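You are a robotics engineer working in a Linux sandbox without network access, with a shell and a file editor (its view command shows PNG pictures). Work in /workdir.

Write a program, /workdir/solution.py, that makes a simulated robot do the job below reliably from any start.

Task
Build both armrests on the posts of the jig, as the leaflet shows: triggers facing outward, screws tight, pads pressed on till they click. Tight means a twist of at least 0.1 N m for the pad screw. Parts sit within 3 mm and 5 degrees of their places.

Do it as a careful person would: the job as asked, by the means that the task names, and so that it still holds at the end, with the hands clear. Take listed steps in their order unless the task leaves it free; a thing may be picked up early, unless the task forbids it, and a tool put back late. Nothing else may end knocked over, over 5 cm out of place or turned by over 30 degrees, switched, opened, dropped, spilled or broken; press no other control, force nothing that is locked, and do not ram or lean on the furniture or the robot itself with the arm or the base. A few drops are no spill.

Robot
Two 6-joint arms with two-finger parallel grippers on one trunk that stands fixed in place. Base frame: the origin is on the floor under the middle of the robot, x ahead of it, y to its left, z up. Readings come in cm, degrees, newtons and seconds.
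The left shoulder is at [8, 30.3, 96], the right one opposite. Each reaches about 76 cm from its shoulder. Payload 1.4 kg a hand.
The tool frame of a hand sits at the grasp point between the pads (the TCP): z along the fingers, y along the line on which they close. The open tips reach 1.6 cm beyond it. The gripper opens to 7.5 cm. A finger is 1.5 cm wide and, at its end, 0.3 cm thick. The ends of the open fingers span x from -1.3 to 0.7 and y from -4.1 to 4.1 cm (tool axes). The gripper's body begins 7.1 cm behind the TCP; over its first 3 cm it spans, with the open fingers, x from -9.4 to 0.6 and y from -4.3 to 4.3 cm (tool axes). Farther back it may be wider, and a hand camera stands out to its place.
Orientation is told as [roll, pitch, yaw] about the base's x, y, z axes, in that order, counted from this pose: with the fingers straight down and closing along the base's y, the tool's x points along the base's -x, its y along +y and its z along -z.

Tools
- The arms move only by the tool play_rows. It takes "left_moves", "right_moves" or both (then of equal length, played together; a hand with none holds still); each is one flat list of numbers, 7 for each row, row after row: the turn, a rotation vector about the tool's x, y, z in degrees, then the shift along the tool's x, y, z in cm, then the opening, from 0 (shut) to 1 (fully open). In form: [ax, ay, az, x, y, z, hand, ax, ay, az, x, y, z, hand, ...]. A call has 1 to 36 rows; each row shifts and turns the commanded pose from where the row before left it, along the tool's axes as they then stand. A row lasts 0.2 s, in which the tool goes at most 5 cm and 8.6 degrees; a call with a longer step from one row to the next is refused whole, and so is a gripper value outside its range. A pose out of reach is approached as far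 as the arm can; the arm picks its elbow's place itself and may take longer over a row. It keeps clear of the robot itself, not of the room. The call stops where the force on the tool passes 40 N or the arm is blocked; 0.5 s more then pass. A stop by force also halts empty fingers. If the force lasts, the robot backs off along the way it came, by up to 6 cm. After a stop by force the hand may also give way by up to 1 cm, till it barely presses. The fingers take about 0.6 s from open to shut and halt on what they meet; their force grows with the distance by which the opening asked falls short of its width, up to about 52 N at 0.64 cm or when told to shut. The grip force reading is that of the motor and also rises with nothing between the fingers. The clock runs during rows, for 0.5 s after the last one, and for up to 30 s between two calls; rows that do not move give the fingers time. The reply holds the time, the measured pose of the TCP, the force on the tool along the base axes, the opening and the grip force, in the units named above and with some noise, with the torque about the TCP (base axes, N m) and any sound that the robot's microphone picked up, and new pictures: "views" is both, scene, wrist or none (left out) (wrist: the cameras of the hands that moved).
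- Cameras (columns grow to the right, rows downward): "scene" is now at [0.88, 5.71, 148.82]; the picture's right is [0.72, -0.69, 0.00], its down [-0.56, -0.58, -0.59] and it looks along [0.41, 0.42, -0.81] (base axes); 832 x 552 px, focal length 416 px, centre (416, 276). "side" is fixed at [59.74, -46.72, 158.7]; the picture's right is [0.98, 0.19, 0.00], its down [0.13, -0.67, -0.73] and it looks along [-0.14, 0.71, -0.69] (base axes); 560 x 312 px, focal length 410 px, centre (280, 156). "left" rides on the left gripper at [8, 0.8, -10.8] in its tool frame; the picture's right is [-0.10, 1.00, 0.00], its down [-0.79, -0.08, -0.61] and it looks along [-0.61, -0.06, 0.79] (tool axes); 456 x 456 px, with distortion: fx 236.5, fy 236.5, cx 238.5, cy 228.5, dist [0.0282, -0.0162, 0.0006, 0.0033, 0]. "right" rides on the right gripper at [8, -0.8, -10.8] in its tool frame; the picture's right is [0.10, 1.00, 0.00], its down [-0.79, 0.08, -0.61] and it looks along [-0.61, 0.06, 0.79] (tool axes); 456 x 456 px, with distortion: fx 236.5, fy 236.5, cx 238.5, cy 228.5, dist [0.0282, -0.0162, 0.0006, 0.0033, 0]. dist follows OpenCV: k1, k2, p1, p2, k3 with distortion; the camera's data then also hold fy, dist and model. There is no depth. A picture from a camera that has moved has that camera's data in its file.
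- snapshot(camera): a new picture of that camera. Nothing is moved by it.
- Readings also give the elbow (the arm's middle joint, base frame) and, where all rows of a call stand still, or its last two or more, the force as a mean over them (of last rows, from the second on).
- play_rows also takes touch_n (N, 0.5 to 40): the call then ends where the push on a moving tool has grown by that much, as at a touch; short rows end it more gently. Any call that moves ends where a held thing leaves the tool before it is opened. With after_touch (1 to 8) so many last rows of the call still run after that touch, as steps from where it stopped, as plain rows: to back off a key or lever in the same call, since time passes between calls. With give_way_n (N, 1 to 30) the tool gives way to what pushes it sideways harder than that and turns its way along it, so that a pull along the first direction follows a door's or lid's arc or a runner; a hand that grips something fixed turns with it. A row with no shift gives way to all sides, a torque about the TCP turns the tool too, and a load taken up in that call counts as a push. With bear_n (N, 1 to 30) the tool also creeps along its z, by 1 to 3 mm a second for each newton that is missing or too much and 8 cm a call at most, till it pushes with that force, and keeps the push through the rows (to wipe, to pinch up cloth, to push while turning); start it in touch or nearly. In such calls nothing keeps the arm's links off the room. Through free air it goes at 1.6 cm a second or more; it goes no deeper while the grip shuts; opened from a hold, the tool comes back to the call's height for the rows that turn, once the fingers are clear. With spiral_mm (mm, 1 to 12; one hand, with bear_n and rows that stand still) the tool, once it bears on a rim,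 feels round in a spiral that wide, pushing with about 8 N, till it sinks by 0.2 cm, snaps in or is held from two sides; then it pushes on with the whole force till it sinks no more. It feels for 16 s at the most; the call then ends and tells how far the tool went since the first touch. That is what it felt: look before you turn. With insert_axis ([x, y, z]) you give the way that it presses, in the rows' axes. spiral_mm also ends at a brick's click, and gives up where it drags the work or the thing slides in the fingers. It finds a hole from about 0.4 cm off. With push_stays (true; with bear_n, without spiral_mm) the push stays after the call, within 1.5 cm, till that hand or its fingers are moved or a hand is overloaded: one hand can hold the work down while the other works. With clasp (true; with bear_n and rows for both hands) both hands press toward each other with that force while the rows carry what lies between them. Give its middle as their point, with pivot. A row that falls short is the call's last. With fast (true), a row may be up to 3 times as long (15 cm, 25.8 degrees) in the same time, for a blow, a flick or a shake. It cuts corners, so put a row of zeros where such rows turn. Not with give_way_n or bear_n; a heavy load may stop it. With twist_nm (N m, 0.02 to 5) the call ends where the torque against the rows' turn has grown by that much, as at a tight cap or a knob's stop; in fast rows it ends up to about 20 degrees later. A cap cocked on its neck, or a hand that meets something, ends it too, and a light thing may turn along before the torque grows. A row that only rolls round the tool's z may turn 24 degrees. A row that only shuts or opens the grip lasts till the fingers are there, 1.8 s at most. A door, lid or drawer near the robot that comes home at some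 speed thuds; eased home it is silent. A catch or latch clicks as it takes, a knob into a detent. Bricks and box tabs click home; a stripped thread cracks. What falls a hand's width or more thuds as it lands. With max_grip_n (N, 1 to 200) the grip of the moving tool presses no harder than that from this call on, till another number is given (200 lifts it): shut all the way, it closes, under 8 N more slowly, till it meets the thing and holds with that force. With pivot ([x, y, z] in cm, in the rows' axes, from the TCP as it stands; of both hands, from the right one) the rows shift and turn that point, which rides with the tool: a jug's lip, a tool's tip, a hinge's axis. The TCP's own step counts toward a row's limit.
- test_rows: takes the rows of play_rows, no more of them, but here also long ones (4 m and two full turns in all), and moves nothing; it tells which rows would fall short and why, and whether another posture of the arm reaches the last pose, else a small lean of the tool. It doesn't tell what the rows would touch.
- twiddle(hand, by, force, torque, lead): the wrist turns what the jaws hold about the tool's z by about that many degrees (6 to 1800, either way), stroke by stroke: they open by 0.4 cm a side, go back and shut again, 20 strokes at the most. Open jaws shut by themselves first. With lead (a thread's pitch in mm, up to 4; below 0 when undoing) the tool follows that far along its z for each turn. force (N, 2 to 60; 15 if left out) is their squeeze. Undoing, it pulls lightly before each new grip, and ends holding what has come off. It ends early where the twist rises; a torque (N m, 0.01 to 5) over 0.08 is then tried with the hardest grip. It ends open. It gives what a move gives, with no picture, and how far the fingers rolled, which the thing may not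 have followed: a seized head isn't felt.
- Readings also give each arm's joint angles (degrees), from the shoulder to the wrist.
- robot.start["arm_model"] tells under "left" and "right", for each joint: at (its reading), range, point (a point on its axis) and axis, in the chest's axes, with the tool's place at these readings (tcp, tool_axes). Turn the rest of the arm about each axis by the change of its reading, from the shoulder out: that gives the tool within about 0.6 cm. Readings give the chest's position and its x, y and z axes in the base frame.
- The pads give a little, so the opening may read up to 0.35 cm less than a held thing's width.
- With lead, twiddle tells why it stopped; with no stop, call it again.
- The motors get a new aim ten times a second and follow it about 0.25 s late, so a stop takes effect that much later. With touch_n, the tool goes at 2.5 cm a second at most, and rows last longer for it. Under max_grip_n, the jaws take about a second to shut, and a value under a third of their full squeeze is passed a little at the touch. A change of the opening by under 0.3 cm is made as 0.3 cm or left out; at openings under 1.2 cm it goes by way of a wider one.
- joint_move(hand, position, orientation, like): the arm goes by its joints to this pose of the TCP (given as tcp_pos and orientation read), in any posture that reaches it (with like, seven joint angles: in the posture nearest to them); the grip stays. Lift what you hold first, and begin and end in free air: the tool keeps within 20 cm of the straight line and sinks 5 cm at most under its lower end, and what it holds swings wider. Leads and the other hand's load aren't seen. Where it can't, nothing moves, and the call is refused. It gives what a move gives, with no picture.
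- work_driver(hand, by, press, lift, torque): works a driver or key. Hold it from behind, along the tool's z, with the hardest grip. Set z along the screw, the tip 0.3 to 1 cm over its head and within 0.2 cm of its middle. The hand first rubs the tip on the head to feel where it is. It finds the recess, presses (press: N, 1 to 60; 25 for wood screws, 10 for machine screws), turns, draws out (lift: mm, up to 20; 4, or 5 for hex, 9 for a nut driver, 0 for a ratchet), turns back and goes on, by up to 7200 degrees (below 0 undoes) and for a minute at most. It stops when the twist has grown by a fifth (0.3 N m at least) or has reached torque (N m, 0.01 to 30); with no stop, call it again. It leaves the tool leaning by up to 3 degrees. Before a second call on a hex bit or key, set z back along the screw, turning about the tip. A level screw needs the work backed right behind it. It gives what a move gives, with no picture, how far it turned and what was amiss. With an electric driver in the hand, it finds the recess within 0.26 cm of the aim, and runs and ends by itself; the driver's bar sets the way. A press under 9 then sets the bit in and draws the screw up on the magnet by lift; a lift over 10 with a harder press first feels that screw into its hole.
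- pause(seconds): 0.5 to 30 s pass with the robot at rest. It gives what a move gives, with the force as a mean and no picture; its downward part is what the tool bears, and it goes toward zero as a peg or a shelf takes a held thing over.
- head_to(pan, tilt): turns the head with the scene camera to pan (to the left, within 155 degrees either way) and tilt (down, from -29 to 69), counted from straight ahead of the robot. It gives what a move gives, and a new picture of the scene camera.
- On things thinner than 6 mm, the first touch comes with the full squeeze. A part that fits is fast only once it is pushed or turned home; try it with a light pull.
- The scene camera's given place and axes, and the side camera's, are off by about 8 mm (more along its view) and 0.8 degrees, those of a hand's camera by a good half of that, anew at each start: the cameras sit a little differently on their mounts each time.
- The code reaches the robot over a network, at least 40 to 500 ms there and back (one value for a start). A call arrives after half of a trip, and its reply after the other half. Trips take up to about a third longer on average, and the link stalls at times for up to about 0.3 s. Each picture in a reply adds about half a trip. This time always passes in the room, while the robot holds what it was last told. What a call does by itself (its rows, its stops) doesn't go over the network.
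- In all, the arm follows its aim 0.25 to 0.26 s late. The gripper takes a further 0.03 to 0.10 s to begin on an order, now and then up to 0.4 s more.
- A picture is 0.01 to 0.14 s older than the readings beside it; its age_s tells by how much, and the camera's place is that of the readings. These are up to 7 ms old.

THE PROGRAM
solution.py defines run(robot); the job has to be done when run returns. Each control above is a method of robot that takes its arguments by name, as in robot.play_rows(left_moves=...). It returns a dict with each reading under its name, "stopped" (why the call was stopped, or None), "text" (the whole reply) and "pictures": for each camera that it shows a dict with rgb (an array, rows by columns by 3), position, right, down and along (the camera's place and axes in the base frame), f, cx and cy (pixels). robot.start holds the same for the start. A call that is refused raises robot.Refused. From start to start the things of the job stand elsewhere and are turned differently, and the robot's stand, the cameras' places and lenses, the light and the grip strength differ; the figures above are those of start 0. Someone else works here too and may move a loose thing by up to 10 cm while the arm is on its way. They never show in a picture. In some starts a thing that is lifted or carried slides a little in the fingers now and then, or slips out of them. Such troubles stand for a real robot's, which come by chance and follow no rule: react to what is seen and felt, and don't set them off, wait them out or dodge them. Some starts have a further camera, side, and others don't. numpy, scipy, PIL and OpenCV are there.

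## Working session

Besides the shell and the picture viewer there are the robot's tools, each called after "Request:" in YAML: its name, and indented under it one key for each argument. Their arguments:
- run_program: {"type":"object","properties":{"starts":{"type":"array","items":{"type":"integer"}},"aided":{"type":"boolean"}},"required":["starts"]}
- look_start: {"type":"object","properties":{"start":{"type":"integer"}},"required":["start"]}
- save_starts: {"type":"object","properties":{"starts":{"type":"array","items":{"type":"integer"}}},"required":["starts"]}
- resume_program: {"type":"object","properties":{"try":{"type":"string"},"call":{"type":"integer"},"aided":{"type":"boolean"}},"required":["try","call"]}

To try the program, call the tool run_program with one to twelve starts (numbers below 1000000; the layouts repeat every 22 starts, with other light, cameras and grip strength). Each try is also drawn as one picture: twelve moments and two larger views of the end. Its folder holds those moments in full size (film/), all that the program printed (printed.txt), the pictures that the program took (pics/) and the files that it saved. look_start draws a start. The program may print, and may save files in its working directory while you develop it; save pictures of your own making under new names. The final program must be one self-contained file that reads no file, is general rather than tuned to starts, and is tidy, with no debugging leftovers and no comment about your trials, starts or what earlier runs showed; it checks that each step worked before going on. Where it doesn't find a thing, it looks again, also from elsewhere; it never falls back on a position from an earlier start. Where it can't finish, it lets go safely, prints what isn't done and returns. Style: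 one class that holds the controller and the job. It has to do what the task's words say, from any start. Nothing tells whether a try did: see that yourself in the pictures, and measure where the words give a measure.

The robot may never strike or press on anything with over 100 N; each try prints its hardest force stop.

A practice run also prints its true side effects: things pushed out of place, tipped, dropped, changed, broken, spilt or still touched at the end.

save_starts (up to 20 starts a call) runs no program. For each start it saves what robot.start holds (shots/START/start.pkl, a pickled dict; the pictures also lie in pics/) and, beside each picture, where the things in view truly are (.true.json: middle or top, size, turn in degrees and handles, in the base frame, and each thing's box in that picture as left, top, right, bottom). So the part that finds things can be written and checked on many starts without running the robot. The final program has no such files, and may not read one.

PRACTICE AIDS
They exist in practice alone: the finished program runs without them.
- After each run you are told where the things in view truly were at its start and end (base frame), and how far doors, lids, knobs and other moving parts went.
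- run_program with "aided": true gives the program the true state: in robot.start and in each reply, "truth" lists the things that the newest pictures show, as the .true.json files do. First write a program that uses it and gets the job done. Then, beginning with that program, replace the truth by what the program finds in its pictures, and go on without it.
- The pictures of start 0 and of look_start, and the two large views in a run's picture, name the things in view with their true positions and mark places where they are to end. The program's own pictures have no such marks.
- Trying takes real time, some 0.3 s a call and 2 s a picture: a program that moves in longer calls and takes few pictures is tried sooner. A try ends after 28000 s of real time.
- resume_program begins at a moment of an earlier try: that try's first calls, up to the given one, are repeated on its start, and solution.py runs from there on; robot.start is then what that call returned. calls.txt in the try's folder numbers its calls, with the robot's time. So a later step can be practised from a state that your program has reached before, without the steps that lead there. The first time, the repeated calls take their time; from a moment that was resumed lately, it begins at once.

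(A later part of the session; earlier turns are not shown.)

View /workdir/v/b.png

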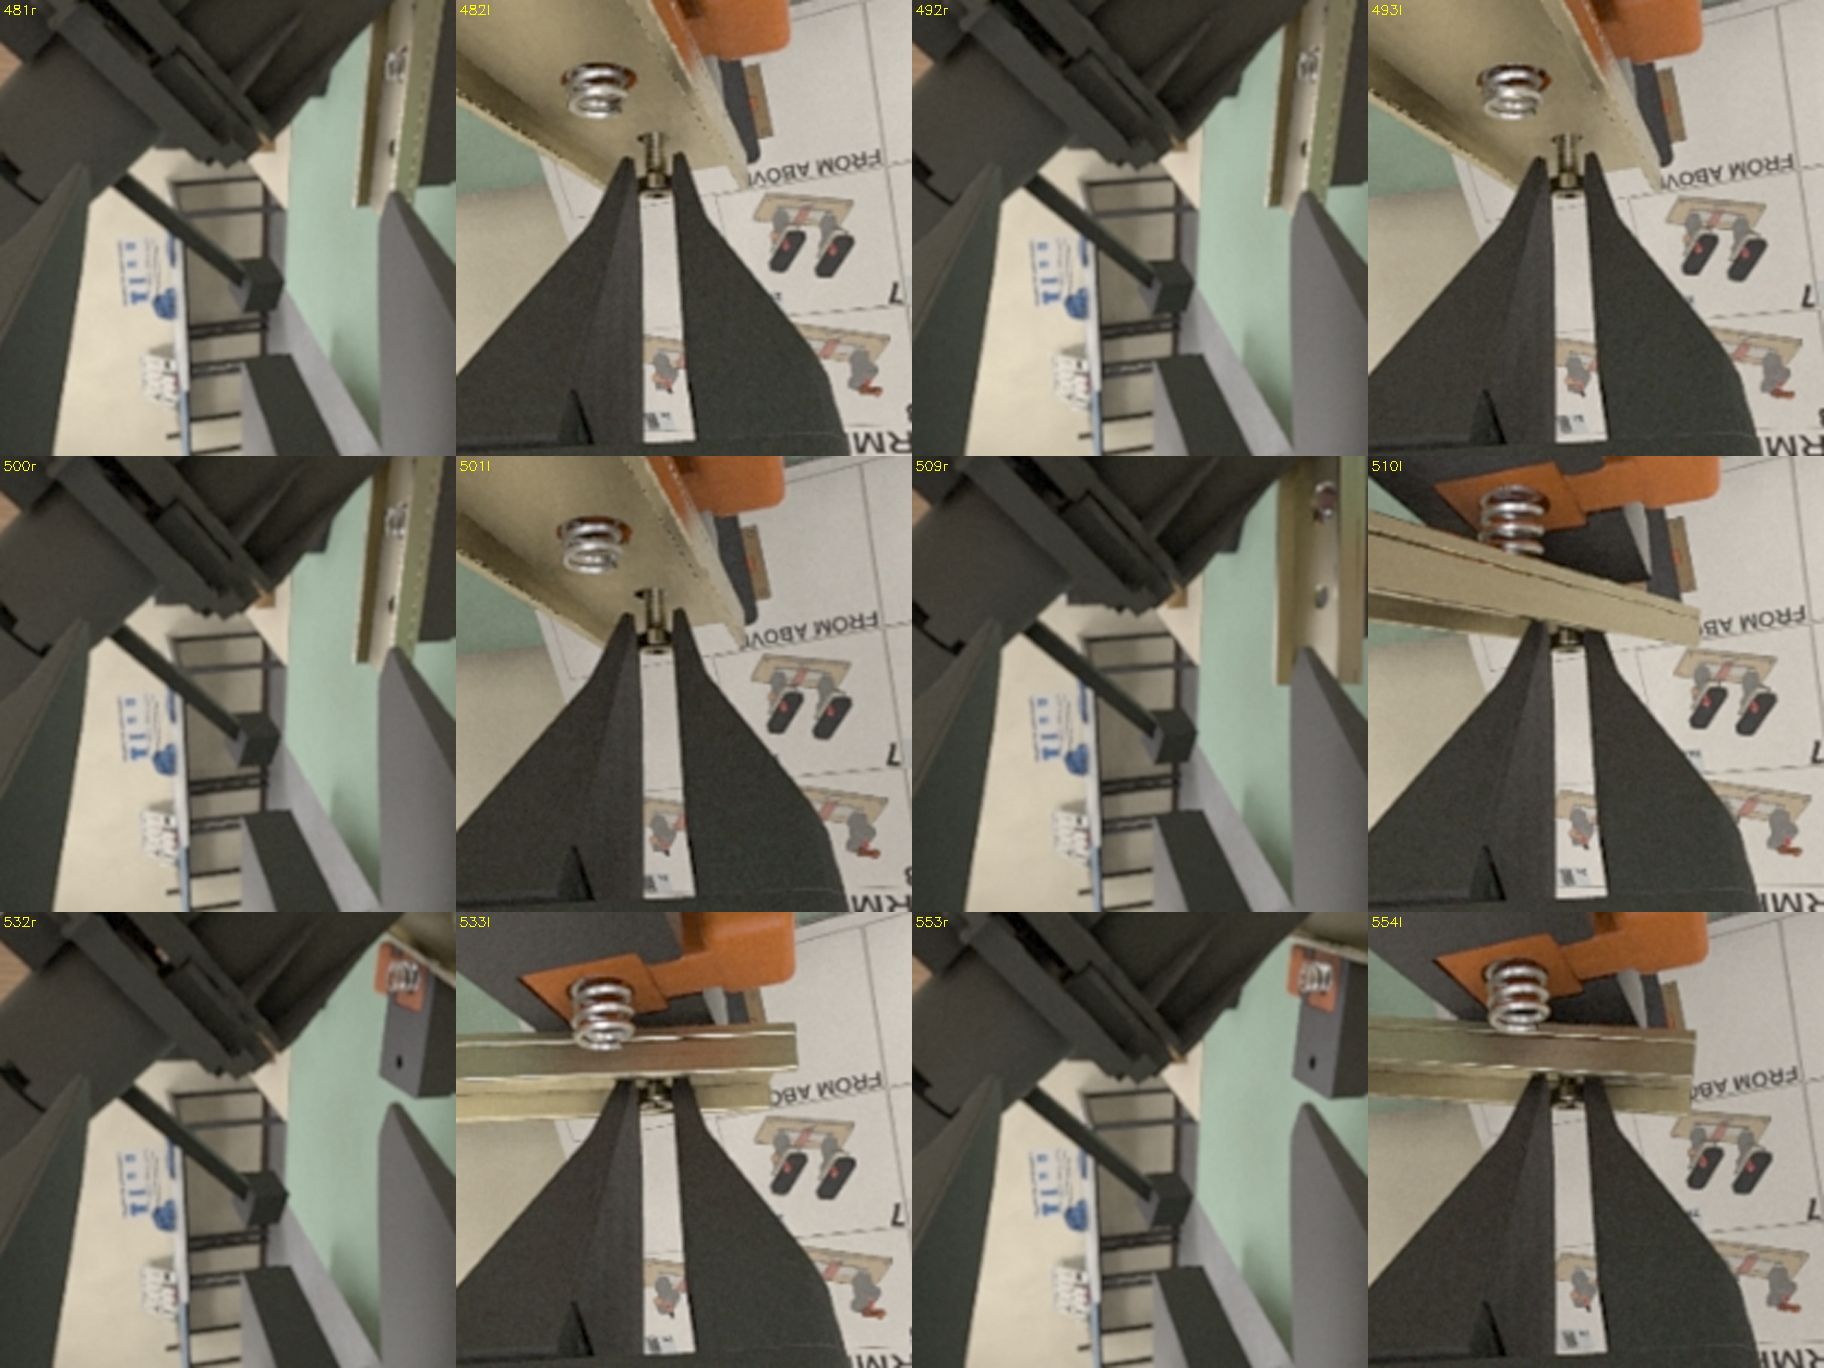

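```bash
cd /workdir; cat > x7.py <<'E'
from devb import *
def run(robot):
    D=Dev(robot,'/workdir/runs/032_start14/state_fail.pkl')
    try:
        arm=D.arms['left'];post=D.posts[0];host=post.parts['column'];plate=post.parts['plate']
        rel=inv(host.pose)@arm.held.pose;off=shift(0,-3.6,8.6)@rot(Z,yaw_of(rel))
        tip=apply(arm.grip,[0,0,-1.4]);grip=arm.grip.copy()
        miss=lambda:apply(inv(host.pose)@D.tool(arm),tip)-apply(off,[0,0,-1.4])
        def meas():
            import devb
            devb.GRIP_DOUBT[:]=[1e-3]*6;D.measure(arm,host);arm.grip=grip
        def tr(tag):
            m=miss();meas();T=[(t['centre'],t['tilt']) for t in D.call('snapshot',camera='left').get('truth',[]) if t['name'] in('pad screw','pad plate') and abs(t['centre'][1]-9)<2]
            D.note(tag,m,miss(),'plate hole',apply(inv(host.pose)@plate.pose,[0,3.6*np.sign((inv(host.pose)@plate.pose)[1,1])*-1,0])-[0,-3.6,8.4],T)
        base=0
        for x,y in ((0.04,-0.1),(0.04,-0.18),(0.04,-0.02),(-0.04,-0.14),(0.12,-0.14),(-0.04,-0.06),(0.12,-0.06),(0.04,-0.26),(0.04,-0.12)):
            goal=lambda:host.pose@shift(x,y,1.4)@off@inv(arm.grip)
            for k in range(4):
                D.settle(arm,goal(),tip,0.12,0.6,0.03,4);meas()
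                if D.settle(arm,goal(),tip,0.05,0.9,0.04,0): break
            D.note('aim',x,y,miss());q0=arm.read.copy();extra=base
            for f in range(8):
                D.dip(arm,tip,miss()[2]-0.95+extra);D.note('  dip',extra,miss(),arm.read-q0)
                if miss()[2]>1.47: base=extra+0.1
                if miss()[2]<1.0 or abs(arm.read[3]-q0[3])>0.2: break
                extra+=0.2
            tr('touch')
            if miss()[2]<1.03:
                D.checkpoint('in%d'%D.n)
                for f in range(6):
                    D.dip(arm,tip,0.3+base+0.2*f);D.note('  deeper',miss(),arm.read-q0)
                    if abs(arm.read[3]-q0[3])>0.4: break
                tr('bottom');D.checkpoint('deep%d'%D.n)
            D.dip(arm,tip,miss()[2]-1.8)
    except Exception: D.note(traceback.format_exc()[-500:]);D.checkpoint('fail')
    finally: D.save()
E
```

```text
(no output)
```

Request:
resume_program:
  try: "032_start14"
  call: 475
  aided: true

```text
start 14: the program ran to its end; ended at 1341 s after 200 calls; force stops 1, the hardest at 40 N; side effects: ar screw1 is still touched; picture: runs/035_start14/film.png
truly, at the start (base frame, cm): arm column middle [54.2, 31.7, 78.2], turned -125.0 degrees; height trigger middle [42.3, 20.0, 74.8], turned -30.0 degrees; trigger spring middle [31.6, 13.2, 74.9], turned 105.0 degrees; pad plate middle [57.7, 21.4, 74.5], turned -102.0 degrees; arm column middle [57.4, -16.2, 78.2], turned 69.0 degrees; height trigger middle [43.8, -16.8, 74.8], turned 89.0 degrees; trigger spring middle [41.7, -26.1, 74.9], turned -49.0 degrees; pad plate middle [54.7, -25.4, 74.5], turned -86.0 degrees; pad screw middle [66.5, 13.4, 74.4], turned -91.0 degrees; pad screw middle [43.6, 14.0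, 74.4], turned 78.0 degrees; arm pad middle [55.8, 49.9, 75.4], turned -115.0 degrees; pad screw middle [38.6, -12.0, 74.4], turned -152.0 degrees; arm pad middle [40.0, -36.8, 75.4], turned 82.0 degrees; short gas lift middle [36.6, 76.5, 84.1], turned -90.0 degrees; edge strip middle [54.1, -44.0, 74.4], turned -90.0 degrees; back slat middle [55.6, -49.0, 75.4], turned 0.0 degrees
truly, at the end (base frame, cm): arm column middle [55.6, -5.0, 81.7], turned -91.0 degrees; height trigger middle [55.6, -6.4, 85.1], turned -90.0 degrees; trigger spring middle [55.5, -5.1, 85.8], turned 14.0 degrees; pad plate middle [55.8, 9.1, 86.4], turned -89.0 degrees; arm column middle [55.6, 9.0, 81.7], turned 90.0 degrees; height trigger middle [55.6, 10.4, 85.1], turned 90.0 degrees; trigger spring middle [55.7, 9.0, 85.8], turned 26.0 degrees; pad plate middle [55.7, -5.1, 86.4], turned -90.0 degrees; pad screw middle [66.5, 13.4, 74.4], turned -91.0 degrees; pad screw middle [59.4, 9.1, 87.5], turned -172.0 degrees; arm pad middle [55.8, 49.9, 75.4], turned -115.0 degrees; pad screw middle [52.7, -4.9, 86.5], turned -85.0 degrees; arm pad middle [40.0, -36.8, 75.4], turned 82.0 degrees; electric cross screwdriver middle [70.0, -13.8, 89.9], turned -90.0 degrees; way bar (green end pushed in: it drives in; red: o middle [69.5, -13.8, 84.8], slid to 0.5 (shut -0.5, open 0.5); electric cross screwdriver shaft middle [70.1, -13.8, 79.5], turned to 0.0 degrees (shut 0.0, open 360.0)
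truly, parts that move: way bar (green end pushed in: it drives in; red: o slides from -5 (shut) to 5 (open) mm: 5 at the start, 5 to 5 on the way, 5 at the end; electric cross screwdriver shaft turns from 0 (shut) to 360 (open) degrees: 0 at the start, 0 to 0 on the way, 0 at the end
```

```bash
cd /workdir; ./nt.sh 035 'settle|measured' 200
```

```text
483 aim 0.04 -0.10 [-0.00 -0.19 1.82]
484   dip 0 [0.03 -0.07 1.08] [-0.11 0.79 0.01 -0.03 -0.11 -0.05]
485   dip 0.20 [0.06 -0.08 1.04] [0.06 0.85 -0.00 -0.02 -0.00 -0.02]
486   dip 0.40 [0.03 -0.08 0.71] [-0.09 1.26 -0.07 -0.12 -0.09 -0.02]
489 touch [0.03 -0.08 0.71] [-0.02 -0.05 0.69] plate hole [0.09 -0.13 0.01] [([55.7, 9.0, 86.4], 0), ([59.2, 9.0, 86.3], 0)]
489 CHECKPOINT in489 t=1073 real=37
490   deeper [-0.00 -0.05 0.66] [-0.04 1.34 -0.22 0.05 -0.01 -0.03]
491   deeper [-0.01 -0.09 0.67] [-0.04 1.34 -0.18 -0.11 0.02 -0.00]
492   deeper [-0.06 -0.10 0.67] [-0.10 1.38 -0.21 -0.14 -0.14 -0.03]
493   deeper [-0.02 -0.13 0.64] [-0.04 1.42 -0.19 -0.22 0.03 -0.00]
494   deeper [-0.05 -0.12 0.63] [-0.12 1.43 -0.20 -0.21 -0.10 -0.03]
495   deeper [-0.06 -0.14 0.60] [-0.05 1.50 -0.28 -0.19 -0.10 -0.05]
498 bottom [-0.06 -0.14 0.60] [-0.06 -0.18 0.65] plate hole [0.09 -0.06 0.01] [([55.8, 9.0, 86.5], 1), ([59.3, 9.0, 86.3], 0)]
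498 CHECKPOINT deep498 t=1085 real=100
515 aim 0.04 -0.18 [0.04 -0.21 1.73]
516   dip 0 [0.14 -0.17 1.26] [0.06 0.55 -0.03 0.01 0.20 -0.01]
517   dip 0.20 [0.11 -0.23 1.19] [0.01 0.67 -0.03 -0.21 0.18 0.00]
520 touch [0.11 -0.23 1.19] [0.10 -0.22 1.21] plate hole [0.06 -0.11 0.03] [([55.8, 9.0, 86.4], 0), ([59.4, 9.1, 86.8], 1)]
531 aim 0.04 -0.02 [0.01 -0.05 1.65]
532   dip 0 [0.04 0.02 1.34] [0.03 0.35 -0.06 0.12 -0.04 -0.03]
533   dip 0.20 [0.03 -0.00 0.80] [-0.06 0.97 -0.05 -0.19 -0.10 -0.04]
536 touch [0.03 -0.00 0.80] [0.01 -0.00 0.79] plate hole [0.16 -0.15 0.02] [([55.7, 9.1, 86.4], 0), ([59.2, 9.1, 86.4], 1)]
536 CHECKPOINT in536 t=1141 real=190
537   deeper [0.02 0.01 0.74] [-0.10 1.02 -0.05 -0.17 -0.23 0.04]
538   deeper [0.02 0.00 0.69] [-0.01 1.06 -0.01 -0.25 -0.21 0.07]
539   deeper [0.01 -0.01 0.73] [-0.11 1.06 -0.12 -0.15 -0.21 0.07]
540   deeper [0.03 -0.05 0.66] [0.03 1.19 -0.17 -0.21 -0.13 0.05]
541   deeper [-0.07 -0.12 0.77] [0.07 1.07 -0.14 -0.47 -0.31 0.16]
544 bottom [-0.07 -0.12 0.77] [-0.11 -0.11 0.78] plate hole [-0.10 -0.14 -0.01] [([55.7, 8.7, 86.4], 0), ([59.2, 8.9, 86.4], 1)]
544 CHECKPOINT deep544 t=1152 real=241
563 aim -0.04 -0.14 [-0.06 -0.20 1.63]
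564   dip 0 [-0.02 -0.11 0.67] [-0.04 1.08 -0.03 -0.15 -0.03 0.02]
567 touch [-0.02 -0.11 0.67] [-0.05 -0.10 0.64] plate hole [-0.06 -0.11 -0.04] [([55.7, 8.7, 86.4], 0), ([59.2, 9.0, 86.3], 0)]
567 CHECKPOINT in567 t=1187 real=299
568   deeper [-0.02 -0.12 0.63] [0.03 1.12 -0.09 -0.10 0.10 0.10]
569   deeper [-0.02 -0.11 0.62] [0.07 1.06 -0.02 -0.16 0.08 0.02]
570   deeper [-0.07 -0.14 0.63] [-0.05 1.13 -0.07 -0.21 -0.02 0.01]
571   deeper [-0.07 -0.18 0.61] [-0.08 1.20 -0.11 -0.30 0.01 0.03]
572   deeper [-0.06 -0.20 0.56] [0.05 1.41 -0.45 0.02 0.07 0.02]
573   deeper [-0.06 -0.21 0.55] [0.01 1.42 -0.42 -0.04 0.07 0.00]
576 bottom [-0.06 -0.21 0.55] [-0.08 -0.23 0.64] plate hole [-0.11 -0.10 -0.06] [([55.8, 8.7, 86.5], 1), ([59.3, 8.9, 86.3], 1)]
576 CHECKPOINT deep576 t=1199 real=339
590 aim 0.12 -0.14 [0.13 -0.23 1.82]
591   dip 0 [0.15 -0.26 1.41] [-0.12 0.52 -0.02 -0.22 -0.09 0.02]
594 touch [0.15 -0.26 1.41] [0.13 -0.18 1.48] plate hole [-0.10 -0.09 -0.01] [([55.7, 8.8, 86.4], 0), ([59.3, 9.2, 87.1], 1)]
601 aim -0.04 -0.06 [-0.03 -0.14 1.85]
602   dip 0 [-0.01 -0.01 0.74] [-0.12 1.12 0.11 -0.24 -0.16 -0.06]
605 touch [-0.01 -0.01 0.74] [-0.03 -0.02 0.70] plate hole [-0.04 -0.03 0.02] [([55.6, 8.9, 86.4], 0), ([59.2, 9.0, 86.3], 0)]
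605 CHECKPOINT in605 t=1240 real=411
606   deeper [-0.04 -0.04 0.69] [-0.15 1.27 -0.20 0.01 -0.22 -0.01]
607   deeper [-0.03 -0.04 0.65] [-0.11 1.35 -0.28 0.10 -0.17 0.01]
608   deeper [-0.03 -0.04 0.60] [-0.11 1.41 -0.29 0.07 -0.17 0.01]
609   deeper [-0.05 -0.09 0.57] [-0.13 1.48 -0.29 -0.09 -0.20 0.03]
610   deeper [-0.07 -0.14 0.57] [-0.13 1.69 -0.70 0.21 -0.16 0.05]
611   deeper [-0.06 -0.16 0.58] [-0.08 1.87 -1.10 0.59 -0.09 0.12]
614 bottom [-0.06 -0.16 0.58] [-0.07 -0.15 0.62] plate hole [-0.04 -0.01 0.01] [([55.7, 8.9, 86.5], 1), ([59.3, 9.0, 86.3], 1)]
614 CHECKPOINT deep614 t=1252 real=452
624 aim 0.12 -0.06 [0.07 -0.10 1.88]
625   dip 0 [0.06 0.03 0.97] [-0.11 0.91 0.12 -0.21 -0.24 -0.02]
628 touch [0.06 0.03 0.97] [0.07 0.03 0.92] plate hole [-0.02 -0.04 0.02] [([55.6, 8.9, 86.4], 0), ([59.1, 9.1, 86.5], 2)]
628 CHECKPOINT in628 t=1271 real=496
629   deeper [0.00 -0.04 0.82] [-0.07 1.15 -0.02 -0.35 -0.33 0.08]
630   deeper [0.03 -0.01 0.69] [-0.03 1.35 -0.21 -0.12 -0.28 0.08]
631   deeper [0.01 -0.06 0.64] [-0.08 1.48 -0.30 -0.20 -0.27 0.05]
632   deeper [0.01 -0.10 0.63] [-0.04 1.48 -0.21 -0.40 -0.22 0.07]
633   deeper [0.02 -0.09 0.61] [-0.07 1.52 -0.27 -0.30 -0.20 0.10]
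634   deeper [-0.01 -0.12 0.57] [-0.09 1.68 -0.49 -0.19 -0.28 0.10]
637 bottom [-0.01 -0.12 0.57] [-0.07 -0.11 0.64] plate hole [0.09 -0.00 0.00] [([55.7, 9.1, 86.5], 1), ([59.3, 9.0, 86.3], 1)]
637 CHECKPOINT deep637 t=1283 real=548
642 aim 0.04 -0.26 [0.04 -0.30 1.81]
643   dip 0 [0.08 -0.24 1.21] [-0.02 0.72 -0.11 0.02 0.03 0.01]
644   dip 0.20 [0.05 -0.24 1.20] [-0.07 0.73 -0.11 0.01 -0.09 0.03]
645   dip 0.40 [0.06 -0.27 1.13] [-0.01 0.84 -0.12 -0.09 0.02 -0.03]
646   dip 0.60 [0.06 -0.28 1.14] [-0.01 0.84 -0.14 -0.10 0.00 0.01]
647   dip 0.80 [0.06 -0.31 1.14] [-0.08 0.84 -0.11 -0.20 -0.01 -0.07]
648   dip 1.00 [0.03 -0.32 1.11] [-0.07 0.89 -0.11 -0.27 -0.08 0.02]
651 touch [0.03 -0.32 1.11] [0.06 -0.28 1.16] plate hole [0.09 -0.13 0.01] [([55.8, 9.1, 86.5], 1), ([59.6, 9.1, 86.8], 0)]
669 aim 0.04 -0.12 [0.05 -0.16 1.62]
670   dip 0 [0.08 -0.15 1.50] [0.01 0.17 0.02 -0.04 0.08 0.02]
671   dip 0.20 [0.11 -0.16 1.20] [-0.07 0.45 0.15 -0.32 0.09 -0.05]
674 touch [0.11 -0.16 1.20] [0.08 -0.13 1.20] plate hole [0.10 -0.14 0.04] [([55.8, 9.1, 86.4], 0), ([59.4, 9.1, 86.8], 0)]
675 END t=1341 real=665 cpu=41
```

```bash
cd /workdir; grep -n '!!' runs/035_start14/notes.txt; python3 - <<'E'
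import pickle,numpy as np
L=pickle.load(open('/workdir/runs/035_start14/log.pkl','rb'))
for i,(c,k,d,s) in enumerate(L):
    if i>475 and (d.get('stopped') or np.linalg.norm(d.get('left_wrist_force',[0]))>8 or 'stop' in d['text'].lower()): print(i,c,d.get('stopped'),d.get('left_wrist_force'),d['text'][:100].replace('\n',' | '))
E
tail -3 runs/035_start14/calls.txt | cut -c1-200; grep -i stop runs/035_start14/calls.txt | cut -c1-250 | head; cat runs/035_start14/printed.txt | head
```

```text
63:541 !! stopped stopped in row 6 (left hand): the force on the tool passed its limit at 40 N (the readings are from after the stop); the commanded pose is now the measured one []
541 play_rows stopped in row 6 (left hand): the force on the tool passed its limit at 40 N (the readings are from after the stop); the commanded pose is now the measured one [5.6, -1.0, 0.3] time_s: 1151.5 | left_tcp_pos: [58.42, 8.98, 88.02] | left_orientation: [-0.5, -41.0, -9.0] | left_wrist_f
545 play_rows None [3.2, -1.4, 0.4] time_s: 1154.9 | left_tcp_pos: [58.57, 8.96, 89.02] | left_orientation: [-0.9, -42.0, -8.7] | left_wrist_f
546 play_rows None [1.0, -0.3, 0.0] time_s: 1157.1 | left_tcp_pos: [58.53, 9.11, 88.91] | left_orientation: [-0.1, -41.8, -9.4] | left_wrist_f
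547 play_rows None [-2.0, 0.7, 0.1] time_s: 1159.3 | left_tcp_pos: [58.41, 9.17, 88.8] | left_orientation: [-0.2, -41.4, -9.1] | left_wrist_fo
548 play_rows None [-0.2, -0.4, 0.6] time_s: 1161.5 | left_tcp_pos: [58.58, 9.09, 88.93] | left_orientation: [-0.3, -42.0, -9.0] | left_wrist_f
549 play_rows None [0.5, -1.1, -0.3] time_s: 1163.7 | left_tcp_pos: [58.42, 9.12, 88.84] | left_orientation: [-0.4, -41.5, -9.1] | left_wrist_f
552 play_rows None [0.7, -0.3, 0.0] time_s: 1167.2 | left_tcp_pos: [58.52, 9.12, 88.88] | left_orientation: [-0.2, -41.8, -9.2] | left_wrist_f
553 play_rows None [-1.6, 0.1, -1.0] time_s: 1169.5 | left_tcp_pos: [58.44, 9.1, 88.85] | left_orientation: [-0.4, -41.6, -9.2] | left_wrist_fo
554 play_rows None [1.0, -0.5, 0.9] time_s: 1171.6 | left_tcp_pos: [58.53, 9.04, 88.88] | left_orientation: [-0.7, -41.8, -9.0] | left_wrist_f
555 play_rows None [-1.5, 0.5, 0.8] time_s: 1173.8 | left_tcp_pos: [58.49, 9.11, 88.85] | left_orientation: [-0.4, -41.7, -9.0] | left_wrist_f
558 play_rows None [-1.6, 1.0, -0.1] time_s: 1177.3 | left_tcp_pos: [58.56, 9.04, 88.88] | left_orientation: [-0.4, -41.8, -9.3] | left_wrist_f
559 play_rows None [-1.1, -0.8, -0.5] time_s: 1179.5 | left_tcp_pos: [58.48, 9.08, 88.86] | left_orientation: [-0.3, -41.7, -9.3] | left_wrist_f
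560 play_rows None [-3.0, 1.5, -1.1] time_s: 1181.7 | left_tcp_pos: [58.49, 9.06, 88.85] | left_orientation: [-0.5, -41.7, -9.4] | left_wrist_f
561 play_rows None [0.7, -1.1, -0.3] time_s: 1183.9 | left_tcp_pos: [58.53, 9.05, 88.88] | left_orientation: [-0.5, -41.8, -9.2] | left_wrist_f
564 play_rows None [-3.8, 1.6, -0.3] time_s: 1187.1 | left_tcp_pos: [58.48, 9.11, 87.9] | left_orientation: [-0.3, -40.9, -9.3] | left_wrist_fo
568 play_rows None [-4.1, 1.8, -0.2] time_s: 1190.4 | left_tcp_pos: [58.46, 9.07, 87.89] | left_orientation: [-0.2, -40.9, -9.3] | left_wrist_f
569 play_rows None [4.4, -1.7, 1.6] time_s: 1192.2 | left_tcp_pos: [58.45, 9.03, 87.92] | left_orientation: [-0.2, -41.0, -9.4] | left_wrist_f
570 play_rows None [-0.7, 0.7, 0.7] time_s: 1194.0 | left_tcp_pos: [58.51, 9.11, 87.89] | left_orientation: [-0.3, -41.0, -9.3] | left_wrist_f
571 play_rows None [-1.3, 0.0, 2.2] time_s: 1195.8 | left_tcp_pos: [58.56, 9.12, 87.87] | left_orientation: [-0.3, -41.0, -9.2] | left_wrist_f
572 play_rows None [-4.8, 1.7, 2.5] time_s: 1197.6 | left_tcp_pos: [58.54, 9.02, 87.82] | left_orientation: [-0.2, -40.9, -9.4] | left_wrist_f
573 play_rows None [-0.3, -0.2, 4.3] time_s: 1199.4 | left_tcp_pos: [58.56, 9.05, 87.81] | left_orientation: [-0.2, -40.9, -9.4] | left_wrist_f
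577 play_rows None [-2.6, 1.6, -0.9] time_s: 1203.0 | left_tcp_pos: [58.37, 9.09, 87.96] | left_orientation: [-0.2, -40.9, -9.4] | left_wrist_f
578 play_rows None [0.0, -0.6, -0.3] time_s: 1205.2 | left_tcp_pos: [58.46, 9.24, 88.8] | left_orientation: [0.2, -40.4, -9.2] | left_wrist_for
579 play_rows None [1.5, -2.2, 0.0] time_s: 1207.4 | left_tcp_pos: [58.56, 9.26, 88.87] | left_orientation: [0.3, -40.7, -9.1] | left_wrist_fo
582 play_rows None [-2.3, 0.9, -1.4] time_s: 1211.0 | left_tcp_pos: [58.41, 9.43, 88.78] | left_orientation: [0.8, -40.1, -9.5] | left_wrist_fo
583 play_rows None [3.1, -0.2, 1.2] time_s: 1213.2 | left_tcp_pos: [58.42, 9.33, 89.02] | left_orientation: [0.6, -40.1, -9.4] | left_wrist_fo
584 play_rows None [6.1, -2.2, -0.4] time_s: 1215.3 | left_tcp_pos: [58.69, 9.26, 89.31] | left_orientation: [0.2, -40.8, -8.9] | left_wrist_fo
585 play_rows None [0.2, -0.2, 0.0] time_s: 1217.5 | left_tcp_pos: [58.44, 9.34, 89.12] | left_orientation: [0.6, -40.1, -9.3] | left_wrist_fo
588 play_rows None [0.9, -1.7, -0.5] time_s: 1221.1 | left_tcp_pos: [58.52, 9.27, 89.19] | left_orientation: [0.4, -40.4, -9.1] | left_wrist_fo
591 play_rows None [-1.9, -0.9, -0.2] time_s: 1224.2 | left_tcp_pos: [58.58, 9.34, 88.75] | left_orientation: [0.4, -40.1, -9.0] | left_wrist_fo
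595 play_rows None [0.8, -1.0, 1.9] time_s: 1227.5 | left_tcp_pos: [58.51, 9.27, 89.13] | left_orientation: [0.4, -40.4, -9.0] | left_wrist_fo
596 play_rows None [2.5, -1.6, 1.0] time_s: 1229.7 | left_tcp_pos: [58.59, 9.17, 89.18] | left_orientation: [-0.1, -40.5, -9.2] | left_wrist_f
597 play_rows None [1.1, 0.4, 0.2] time_s: 1231.9 | left_tcp_pos: [58.44, 9.09, 89.02] | left_orientation: [-0.5, -40.2, -8.9] | left_wrist_f
598 play_rows None [-0.3, -0.4, -0.6] time_s: 1234.1 | left_tcp_pos: [58.48, 9.05, 89.05] | left_orientation: [-0.4, -40.3, -9.3] | left_wrist_f
599 play_rows None [-0.9, 0.3, -0.8] time_s: 1236.3 | left_tcp_pos: [58.49, 9.1, 89.05] | left_orientation: [0.0, -40.3, -9.4] | left_wrist_for
602 play_rows None [-1.6, 0.5, -0.7] time_s: 1239.5 | left_tcp_pos: [58.42, 9.21, 87.96] | left_orientation: [0.2, -39.4, -9.5] | left_wrist_fo
606 play_rows None [1.6, -0.8, -0.1] time_s: 1242.8 | left_tcp_pos: [58.45, 9.21, 87.96] | left_orientation: [0.1, -39.2, -9.5] | left_wrist_fo
607 play_rows None [-2.4, 1.5, 0.0] time_s: 1244.6 | left_tcp_pos: [58.43, 9.19, 87.92] | left_orientation: [0.2, -39.2, -9.5] | left_wrist_fo
608 play_rows None [-5.2, 2.5, 0.7] time_s: 1246.4 | left_tcp_pos: [58.44, 9.18, 87.87] | left_orientation: [0.2, -39.2, -9.5] | left_wrist_fo
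609 play_rows None [-4.6, 1.2, 0.7] time_s: 1248.2 | left_tcp_pos: [58.49, 9.18, 87.84] | left_orientation: [0.1, -39.2, -9.4] | left_wrist_fo
610 play_rows None [-0.3, -1.7, 3.8] time_s: 1250.0 | left_tcp_pos: [58.54, 9.16, 87.84] | left_orientation: [0.2, -39.1, -9.4] | left_wrist_fo
611 play_rows None [-0.1, -1.2, 4.0] time_s: 1251.8 | left_tcp_pos: [58.55, 9.12, 87.85] | left_orientation: [0.2, -39.0, -9.4] | left_wrist_fo
615 play_rows None [2.6, -1.9, -0.4] time_s: 1255.1 | left_tcp_pos: [58.45, 9.09, 88.01] | left_orientation: [0.1, -39.2, -9.5] | left_wrist_fo
616 play_rows None [2.7, -1.8, 0.1] time_s: 1257.3 | left_tcp_pos: [58.42, 9.25, 88.14] | left_orientation: [0.1, -39.1, -8.9] | left_wrist_fo
617 play_rows None [-0.5, -0.6, 0.7] time_s: 1259.5 | left_tcp_pos: [58.52, 9.41, 89.87] | left_orientation: [0.6, -40.6, -9.1] | left_wrist_fo
618 play_rows None [2.5, -1.5, 1.4] time_s: 1261.7 | left_tcp_pos: [58.45, 9.33, 89.18] | left_orientation: [0.1, -40.9, -8.8] | left_wrist_fo
619 play_rows None [-1.2, -0.1, 0.0] time_s: 1263.9 | left_tcp_pos: [58.57, 9.2, 89.25] | left_orientation: [-0.1, -41.2, -9.0] | left_wrist_fo
622 play_rows None [-2.2, 1.2, -0.9] time_s: 1267.5 | left_tcp_pos: [58.35, 9.24, 89.07] | left_orientation: [-0.1, -40.6, -8.8] | left_wrist_f
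625 play_rows None [-2.5, 0.4, -1.6] time_s: 1270.7 | left_tcp_pos: [58.28, 9.32, 88.17] | left_orientation: [-0.1, -39.8, -8.9] | left_wrist_f
629 play_rows None [-6.7, 2.2, -1.6] time_s: 1274.1 | left_tcp_pos: [58.34, 9.21, 88.06] | left_orientation: [-0.3, -39.8, -8.8] | left_wrist_f
630 play_rows None [-6.5, 1.8, -1.9] time_s: 1275.9 | left_tcp_pos: [58.3, 9.2, 87.94] | left_orientation: [-0.1, -39.6, -8.9] | left_wrist_for
631 play_rows None [-6.2, 2.0, -0.6] time_s: 1277.6 | left_tcp_pos: [58.37, 9.23, 87.89] | left_orientation: [-0.1, -39.6, -8.8] | left_wrist_f
632 play_rows None [-1.1, -0.2, 2.6] time_s: 1279.4 | left_tcp_pos: [58.39, 9.19, 87.88] | left_orientation: [-0.1, -39.7, -8.9] | left_wrist_f
633 play_rows None [-5.2, 1.6, 1.2] time_s: 1281.2 | left_tcp_pos: [58.39, 9.23, 87.86] | left_orientation: [-0.1, -39.7, -8.8] | left_wrist_f
634 play_rows None [-4.2, 1.7, 1.8] time_s: 1283.0 | left_tcp_pos: [58.43, 9.21, 87.82] | left_orientation: [-0.1, -39.6, -8.8] | left_wrist_f
638 play_rows None [1.4, -1.1, 1.1] time_s: 1286.4 | left_tcp_pos: [58.43, 9.2, 88.96] | left_orientation: [-0.4, -40.6, -8.6] | left_wrist_fo
639 play_rows None [0.7, -0.2, -1.2] time_s: 1288.6 | left_tcp_pos: [58.57, 9.3, 89.0] | left_orientation: [0.2, -40.9, -9.2] | left_wrist_forc
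640 play_rows None [-0.5, 0.6, -0.3] time_s: 1290.9 | left_tcp_pos: [58.62, 9.27, 89.02] | left_orientation: [-0.2, -41.1, -8.4] | left_wrist_f
643 play_rows None [2.4, -1.4, 1.0] time_s: 1294.0 | left_tcp_pos: [58.58, 9.31, 88.4] | left_orientation: [0.1, -40.5, -8.5] | left_wrist_for
644 play_rows None [3.0, -1.2, 0.5] time_s: 1295.8 | left_tcp_pos: [58.59, 9.32, 88.39] | left_orientation: [-0.1, -40.5, -8.4] | left_wrist_f
645 play_rows None [-3.3, 0.9, 0.8] time_s: 1297.6 | left_tcp_pos: [58.61, 9.29, 88.32] | left_orientation: [0.1, -40.5, -8.6] | left_wrist_fo
646 play_rows None [-4.5, 1.2, 1.4] time_s: 1299.4 | left_tcp_pos: [58.62, 9.28, 88.33] | left_orientation: [0.0, -40.5, -8.5] | left_wrist_fo
647 play_rows None [0.3, -0.6, 2.1] time_s: 1301.2 | left_tcp_pos: [58.66, 9.34, 88.33] | left_orientation: [0.0, -40.6, -8.5] | left_wrist_fo
648 play_rows None [-6.7, 2.2, 0.9] time_s: 1303.0 | left_tcp_pos: [58.67, 9.3, 88.3] | left_orientation: [-0.1, -40.6, -8.4] | left_wrist_for
652 play_rows None [4.3, -1.4, 1.4] time_s: 1306.4 | left_tcp_pos: [58.64, 9.31, 88.97] | left_orientation: [-0.1, -41.0, -8.4] | left_wrist_f
653 play_rows None [0.3, -0.2, -0.9] time_s: 1308.6 | left_tcp_pos: [58.49, 9.27, 88.81] | left_orientation: [-0.2, -40.7, -9.1] | left_wrist_f
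654 play_rows None [2.4, -0.9, 0.8] time_s: 1310.8 | left_tcp_pos: [58.49, 9.29, 88.82] | left_orientation: [-0.2, -40.7, -8.8] | left_wrist_f
655 play_rows None [-0.5, -0.4, -0.2] time_s: 1313.0 | left_tcp_pos: [58.66, 9.18, 88.91] | left_orientation: [-0.2, -41.1, -9.0] | left_wrist_f
656 play_rows None [0.7, -1.1, -0.4] time_s: 1315.2 | left_tcp_pos: [58.51, 9.32, 88.78] | left_orientation: [-0.1, -40.7, -8.8] | left_wrist_f
659 play_rows None [-1.4, 1.0, -0.4] time_s: 1318.7 | left_tcp_pos: [58.57, 9.34, 88.81] | left_orientation: [0.0, -40.8, -9.2] | left_wrist_fo
660 play_rows None [0.3, -0.5, -1.0] time_s: 1320.9 | left_tcp_pos: [58.53, 9.24, 88.7] | left_orientation: [-0.6, -40.8, -8.8] | left_wrist_fo
661 play_rows None [-6.3, 2.8, -1.1] time_s: 1323.1 | left_tcp_pos: [58.4, 9.33, 88.79] | left_orientation: [-0.3, -40.2, -8.8] | left_wrist_fo
662 play_rows None [0.9, 0.9, 0.1] time_s: 1325.3 | left_tcp_pos: [58.55, 9.24, 88.93] | left_orientation: [-0.2, -40.8, -9.0] | left_wrist_f
665 play_rows None [0.0, 1.0, 0.0] time_s: 1328.8 | left_tcp_pos: [58.42, 9.25, 88.84] | left_orientation: [-0.6, -40.4, -8.4] | left_wrist_f
666 play_rows None [1.6, -0.8, 1.1] time_s: 1331.0 | left_tcp_pos: [58.58, 9.26, 88.93] | left_orientation: [-0.5, -40.8, -8.6] | left_wrist_f
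667 play_rows None [2.0, -1.7, -0.8] time_s: 1333.2 | left_tcp_pos: [58.5, 9.26, 88.87] | left_orientation: [-0.4, -40.7, -8.9] | left_wrist_fo
670 play_rows None [-0.3, 0.1, -0.1] time_s: 1336.3 | left_tcp_pos: [58.49, 9.28, 88.71] | left_orientation: [-0.3, -40.5, -8.9] | left_wrist_f
671 play_rows None [2.1, -1.7, 1.6] time_s: 1338.1 | left_tcp_pos: [58.52, 9.36, 88.42] | left_orientation: [-0.2, -40.4, -8.9] | left_wrist_f
675 play_rows None [-3.3, 0.7, -0.2] time_s: 1341.4 | left_tcp_pos: [58.52, 9.32, 89.1] | left_orientation: [-0.5, -40.9, -8.7] | left_wrist_fo
673 1338.3 s snapshot
674 1339.5 s snapshot
675 1341.4 s play_rows
```

```bash
cd /workdir; ./nt.sh 035 'measured|deeper|dip' 110 | awk '$1>=498 && $1<=531 || $1>=652 && $1<=669' | awk '{if($1!=p||$2!="settle")print; p=$1}' | cut -c1-75
```

```text
498 bottom [-0.06 -0.14 0.60] [-0.06 -0.18 0.65] plate hole [0.09 -0.06 0.0
498 CHECKPOINT deep498 t=1085 real=100
499   settle [-0.06 0.14 -0.21 0.70 1.89 0.42] [24 41 76 21 99 11]
500   settle [0.08 0.09 0.13 0.31 0.52 0.09] [24 42 75 23 100 11]
501   settle [0.04 0.01 0.13 0.03 0.67 0.14] [24 42 75 23 100 11]
502   settle [-0.09 -0.04 0.04 0.04 0.95 -0.02] [24 42 75 23 100 11]
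505   settle [0.08 -0.02 0.14 0.18 -0.06 -0.38] [24 42 75 23 100 11]
506   settle [-0.01 -0.05 0.08 -0.11 0.22 -0.05] [24 42 75 23 100 11]
507   settle [-0.05 0.06 0.00 0.17 0.31 0.13] [24 42 74 23 99 11]
508   settle [-0.06 -0.05 0.02 0.01 0.34 -0.26] [24 42 74 23 100 11]
511   settle [0.09 0.02 0.10 0.02 0.05 0.26] [24 42 75 23 99 10]
512   settle [0.04 0.01 0.07 0.07 0.16 0.03] [24 42 75 23 99 11]
513   settle [0.02 -0.02 0.00 -0.01 0.30 0.13] [24 42 75 23 99 10]
515 aim 0.04 -0.18 [0.04 -0.21 1.73]
520 touch [0.11 -0.23 1.19] [0.10 -0.22 1.21] plate hole [0.06 -0.11 0.03] 
521   settle [-0.18 -0.08 -0.46 0.06 1.06 -0.10] [24 42 75 23 100 10]
522   settle [0.01 -0.05 -0.31 0.15 0.52 -0.05] [24 42 75 23 99 11]
523   settle [0.05 -0.00 0.13 0.28 0.49 0.07] [24 42 76 22 99 11]
524   settle [0.02 -0.05 0.11 0.06 0.58 0.23] [24 42 76 22 99 10]
527   settle [-0.03 -0.04 0.09 0.21 0.66 -0.20] [24 42 76 22 99 11]
528   settle [0.05 0.04 0.16 0.33 0.46 0.10] [24 42 76 22 99 11]
529   settle [-0.01 -0.00 0.12 0.20 0.63 0.08] [24 42 76 22 99 10]
531 aim 0.04 -0.02 [0.01 -0.05 1.65]
652   settle [-0.08 -0.08 -0.04 0.08 0.80 -0.55] [24 43 74 23 100 11]
653   settle [0.07 0.02 0.11 0.06 0.43 0.20] [24 43 74 24 99 10]
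654   settle [0.06 -0.03 0.12 0.04 0.45 -0.05] [24 43 74 24 99 11]
655   settle [-0.12 0.06 -0.02 0.19 0.93 0.11] [24 43 74 23 99 10]
658   settle [0.05 -0.06 0.17 0.04 -0.13 -0.08] [24 43 74 24 99 11]
659   settle [-0.01 -0.08 0.15 0.04 -0.02 0.19] [24 43 74 23 99 10]
660   settle [0.01 0.03 0.27 0.37 -0.07 0.21] [24 43 74 23 99 10]
661   settle [0.18 -0.08 0.16 0.12 -0.58 0.05] [24 43 74 24 99 11]
664   settle [-0.06 -0.01 0.08 0.17 -0.24 0.38] [24 43 74 24 99 10]
665   settle [0.08 0.00 0.16 0.36 -0.65 0.09] [24 43 74 24 99 11]
666   settle [-0.06 0.04 0.08 0.39 -0.26 0.20] [24 43 74 24 99 11]
667   settle [0.00 0.02 0.14 0.27 -0.40 0.35] [24 43 74 24 99 11]
669 aim 0.04 -0.12 [0.05 -0.16 1.62]
```

```bash
cd /workdir; python3 - <<'E'
import pickle,numpy as np
np.set_printoptions(precision=2,suppress=True,linewidth=200)
L=pickle.load(open('/workdir/runs/035_start14/log.pkl','rb'))
for h,R in (('right',range(484,498)),('left',range(486,499))):
  for i in R:
    c,k,d,s=L[i]
    if h+'_tcp_pos' in d: print(i,c[:4],d[h+'_tcp_pos'],d[h+'_orientation'],d[h+'_joint angles'],s[h]['read'],s[h]['slack'][0].round(2))
    elif d.get('pictures',{}).get(h): print(i,c[:4],np.array(d['pictures'][h]['position']))
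E
```

```text
484 play [53.16, -1.7, 96.41] [-80.7, -1.9, 164.9] [19.3, 31.0, 0.0, 116.1, -40.8, 35.2, -101.6] [  19.32   30.99  116.11  -40.79   35.19 -101.56] -0.06
485 play [53.16, -1.7, 96.42] [-80.7, -1.8, 165.0] [19.3, 31.0, 0.0, 116.1, -40.8, 35.2, -101.6] [  19.31   30.99  116.1   -40.8    35.16 -101.61] -0.05
486 play [53.16, -1.7, 96.42] [-80.7, -1.8, 164.9] [19.3, 31.0, 0.0, 116.1, -40.8, 35.2, -101.6] [  19.32   30.98  116.11  -40.81   35.2  -101.6 ] -0.06
488 snap [ 58.24 -13.98  98.67]
490 play [53.16, -1.7, 96.41] [-80.7, -1.8, 164.9] [19.3, 31.0, 0.0, 116.1, -40.8, 35.2, -101.6] [  19.32   30.99  116.12  -40.81   35.2  -101.61] -0.06
491 play [53.16, -1.7, 96.41] [-80.7, -1.8, 164.9] [19.3, 31.0, 0.0, 116.1, -40.8, 35.2, -101.6] [  19.32   30.99  116.12  -40.81   35.2  -101.61] -0.06
492 play [53.16, -1.7, 96.41] [-80.7, -1.8, 164.9] [19.3, 31.0, 0.0, 116.1, -40.8, 35.2, -101.6] [  19.32   30.99  116.12  -40.81   35.2  -101.61] -0.06
493 play [53.15, -1.7, 96.41] [-80.7, -1.8, 165.0] [19.3, 31.0, 0.0, 116.1, -40.8, 35.2, -101.6] [  19.31   30.99  116.12  -40.81   35.16 -101.62] -0.05
494 play [53.15, -1.69, 96.41] [-80.7, -1.8, 165.0] [19.3, 31.0, 0.0, 116.1, -40.8, 35.2, -101.6] [  19.32   31.    116.11  -40.81   35.16 -101.61] -0.06
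495 play [53.15, -1.7, 96.41] [-80.7, -1.8, 165.0] [19.3, 31.0, 0.0, 116.1, -40.8, 35.2, -101.6] [  19.31   30.99  116.12  -40.81   35.16 -101.62] -0.05
497 snap [ 58.23 -13.97  98.67]
486 play [58.37, 9.18, 87.91] [0.0, -41.1, -8.9] [23.6, 42.4, 0.0, 76.2, 21.2, 99.6, 11.2] [23.64 42.44 76.22 21.2  99.61 11.21] 0.15
487 snap [45.55 11.98 90.82]
489 snap [45.55 11.98 90.83]
490 play [58.36, 9.16, 87.89] [0.1, -41.0, -9.0] [23.7, 42.5, 0.0, 76.1, 21.4, 99.7, 11.2] [23.69 42.53 76.08 21.37 99.69 11.2 ] 0.1
491 play [58.4, 9.16, 87.9] [0.1, -41.1, -8.9] [23.7, 42.5, 0.0, 76.1, 21.2, 99.7, 11.2] [23.68 42.53 76.11 21.21 99.72 11.22] 0.11
492 play [58.43, 9.16, 87.89] [-0.1, -41.1, -8.9] [23.6, 42.5, 0.0, 76.1, 21.2, 99.6, 11.2] [23.63 42.56 76.09 21.17 99.56 11.2 ] 0.17
493 play [58.43, 9.14, 87.86] [0.1, -41.2, -8.9] [23.7, 42.6, 0.0, 76.1, 21.1, 99.7, 11.2] [23.69 42.6  76.11 21.09 99.73 11.22] 0.1
494 play [58.45, 9.18, 87.85] [0.0, -41.1, -8.9] [23.6, 42.6, 0.0, 76.1, 21.1, 99.6, 11.2] [23.61 42.61 76.09 21.1  99.6  11.19] 0.18
495 play [58.44, 9.11, 87.83] [0.0, -41.1, -9.0] [23.7, 42.7, 0.0, 76.0, 21.1, 99.6, 11.2] [23.68 42.68 76.01 21.13 99.6  11.18] 0.11
496 snap [45.62 11.88 90.77]
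498 snap [45.63 11.9  90.76]
```

```bash
cd /workdir; cat > off2.py <<'E'
from dv import *
import devb
class R: start={}
def load(state): return Dev(R,state)
def restore(D,L,i,cams):
    """put D into the state at log index i, with pictures from neighbouring snapshots"""
    for h,a in D.arms.items():
        s=L[i][3][h];a.read=s['read'];a.slack=s['slack'];a.base=s['base'];a.width=s['width'];a.offset=s['offset']
    D.reply={'pictures':{k:v for j in cams for k,v in L[j][2]['pictures'].items()}}
def pairs(L): return [i for i in range(1,len(L)-1) if L[i][0]==L[i+1][0]=='snapshot' and L[i-1][0]!='snapshot']
E
cat > t45.py <<'E'
from off2 import *
import copy
def outermost(view, uv, normals, reach, slide, shiny=False):
    if not shiny or MODE=='tint': return FE(view,uv,normals,reach,slide,shiny)
    if MODE=='colour': return FE(view,uv,normals,reach,slide,False)
    return FE(view,uv,normals,reach,slide,'outer')
def profiles(view, uv, normals, reach, shiny):
    if shiny!='outer': return EP(view,uv,normals,reach,shiny)
    s=EP(view,uv,normals,reach+3,False)
    # weaken edges that have a clear edge just outside them
    peak=np.zeros_like(s);peak[:,1:-1]=np.where((s[:,1:-1]>=s[:,:-2])&(s[:,1:-1]>=s[:,2:]),s[:,1:-1],0)
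    n=s.shape[1]-12
    outer=np.max([peak[:,6+k:6+k+n] for k in range(3,7)],0)
    return s[:,6:-6]*np.where(outer>np.maximum(0.05,0.3*s[:,6:-6]),0.15,1)
FE,EP=devb.find_edges,devb.edge_profiles;devb.find_edges=outermost;devb.edge_profiles=profiles
for MODE in ('tint','colour','outer'):
    out=[];sh=[]
    for run in ('032_start14','035_start14'):
        L=pickle.load(open(f'runs/{run}/log.pkl','rb'))
        if run[:3]=='032': g0=L[427][3]['left']['grip'];gF=L[-1][3]['left']['grip']
        for i in pairs(L)[:9]:
            D=load('runs/032_start14/state_fail.pkl');restore(D,L,i,(i,i+1));a=D.arms['left'];a.grip=g0;D.note=lambda *a,**k:sh.append(a[1].ravel())
            D.measure(a,D.posts[0].parts['column']);out.append(apply(inv(gF)@a.grip,[0,0,-1.4])+[0,0,1.4])
    out=np.array(out)@(inv(D.posts[0].parts['column'].pose)@a.held.pose)[:3,:3].T
    print(MODE,'mean',fmt(out.mean(0)),'sd',fmt(out.std(0)),'seen/share',fmt(np.mean(sh,0)));print(fmt(out[:,0]),fmt(out[:,1]),sep='\n')
print('prior',fmt((apply(inv(gF)@g0,[0,0,-1.4])+[0,0,1.4])@(inv(D.posts[0].parts['column'].pose)@a.held.pose)[:3,:3].T))
E
time python3 t45.py
```

```text
tint mean [0.08 -0.03 -0.05] sd [0.07 0.07 0.04] seen/share [18 0.51 7.00 0.58]
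[0.00 0.00 0.05 0.18 0.02 0.02 0.21 0.01 0.01 0.01 0.00 0.07 0.15 0.12 0.14 0.13 0.17 0.12]
[-0.07 -0.09 0.13 0.01 0.02 -0.01 0.05 -0.02 0.00 -0.08 -0.04 0.01 -0.01 -0.11 -0.10 -0.10 0.01 -0.14]
colour mean [0.01 -0.03 -0.01] sd [0.05 0.06 0.02] seen/share [18 0.93 7.22 0.88]
[-0.00 0.00 0.03 0.03 0.02 0.03 0.03 0.02 0.03 -0.02 0.01 0.19 -0.03 -0.05 -0.05 -0.06 0.02 -0.05]
[-0.09 -0.06 0.04 0.04 0.03 0.03 0.05 0.01 0.01 -0.08 -0.03 -0.05 -0.05 -0.11 -0.09 -0.10 0.08 -0.11]
outer mean [-0.00 0.01 -0.01] sd [0.03 0.04 0.04] seen/share [19 0.89 6.61 0.67]
[0.02 0.02 0.05 0.03 0.02 0.01 0.03 0.03 0.03 -0.01 0.03 -0.04 -0.04 -0.05 -0.04 -0.05 0.01 -0.04]
[-0.01 0.03 0.09 0.05 0.01 -0.02 0.04 0.01 0.01 -0.04 0.03 0.03 0.04 -0.08 -0.03 -0.06 0.04 -0.05]
prior [0.13 -0.01 -0.12]
real	1m2.421s
user	1m31.082s
sys	0m1.440s
```

```bash
cd /workdir; cat > t46.py <<'E'
from off2 import *
exec(open('t45.py').read().split("for MODE")[0].split('import copy')[1])
ims=[]
for run,st,idx,kind in (('032_start14','030_start14/state_plate1',(404,405,418,419),'screw'),('030_start14','029_start14/state_spring0',(274,277),'spring'),('029_start14','029_start14/state_trigger1',(241,242),'spring')):
    L=pickle.load(open(f'runs/{run}/log.pkl','rb'))
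    for i in idx:
        D=load(f'runs/{st}.pkl');restore(D,L,i,(i,));h=list(L[i][2]['pictures'])[0];v=D.views(D.arms[h])[0];v.hand.sigma=None
        c=on_plane(v,[238,130 if i in(404,418,274,241) else 200],TABLE);MODE='tint'
        sc,p=detect(v,kind,[t for t in D.things if not t.loose],c,9,3)[0];r=[]
        for MODE in('tint','outer'):
            P,sh=recognise(v,kind,p,[]);r.append(P);ims.append(overlay(v,[body(kind,P)],box=around(v,P[:3,3],22),sc=7))
            if MODE=='outer': print(i,kind,fmt(to_step(inv(r[0])@P)),fmt(s0),fmt(sh))
            s0=sh
tile(ims,6)
E
python3 t46.py; cp v/a.png v/b.png
```

```text
404 screw [-0.01 0.05 -0.03 -4.42 0.00 0.94] 1.00 0.88
405 screw [-0.05 0.17 -0.24 -6.22 0.00 1.32] 0.79 0.50
418 screw [0.01 -0.01 0.03 0.68 -0.00 -0.15] 0.92 0.65
419 screw [0.01 -0.03 0.07 1.70 0.00 -0.36] 0.89 1.00
274 spring [-0.01 -0.02 -0.00 -0.01 0.00 -0.22] 0.96 1.00
277 spring [-0.00 -0.06 -0.00 -0.00 0.01 1.14] 1.00 0.90
241 spring [-0.07 0.01 0.00 -0.00 0.01 -0.07] 0.91 0.64
242 spring [-0.01 -0.24 0.00 0.00 0.00 0.09] 0.18 0.55
```

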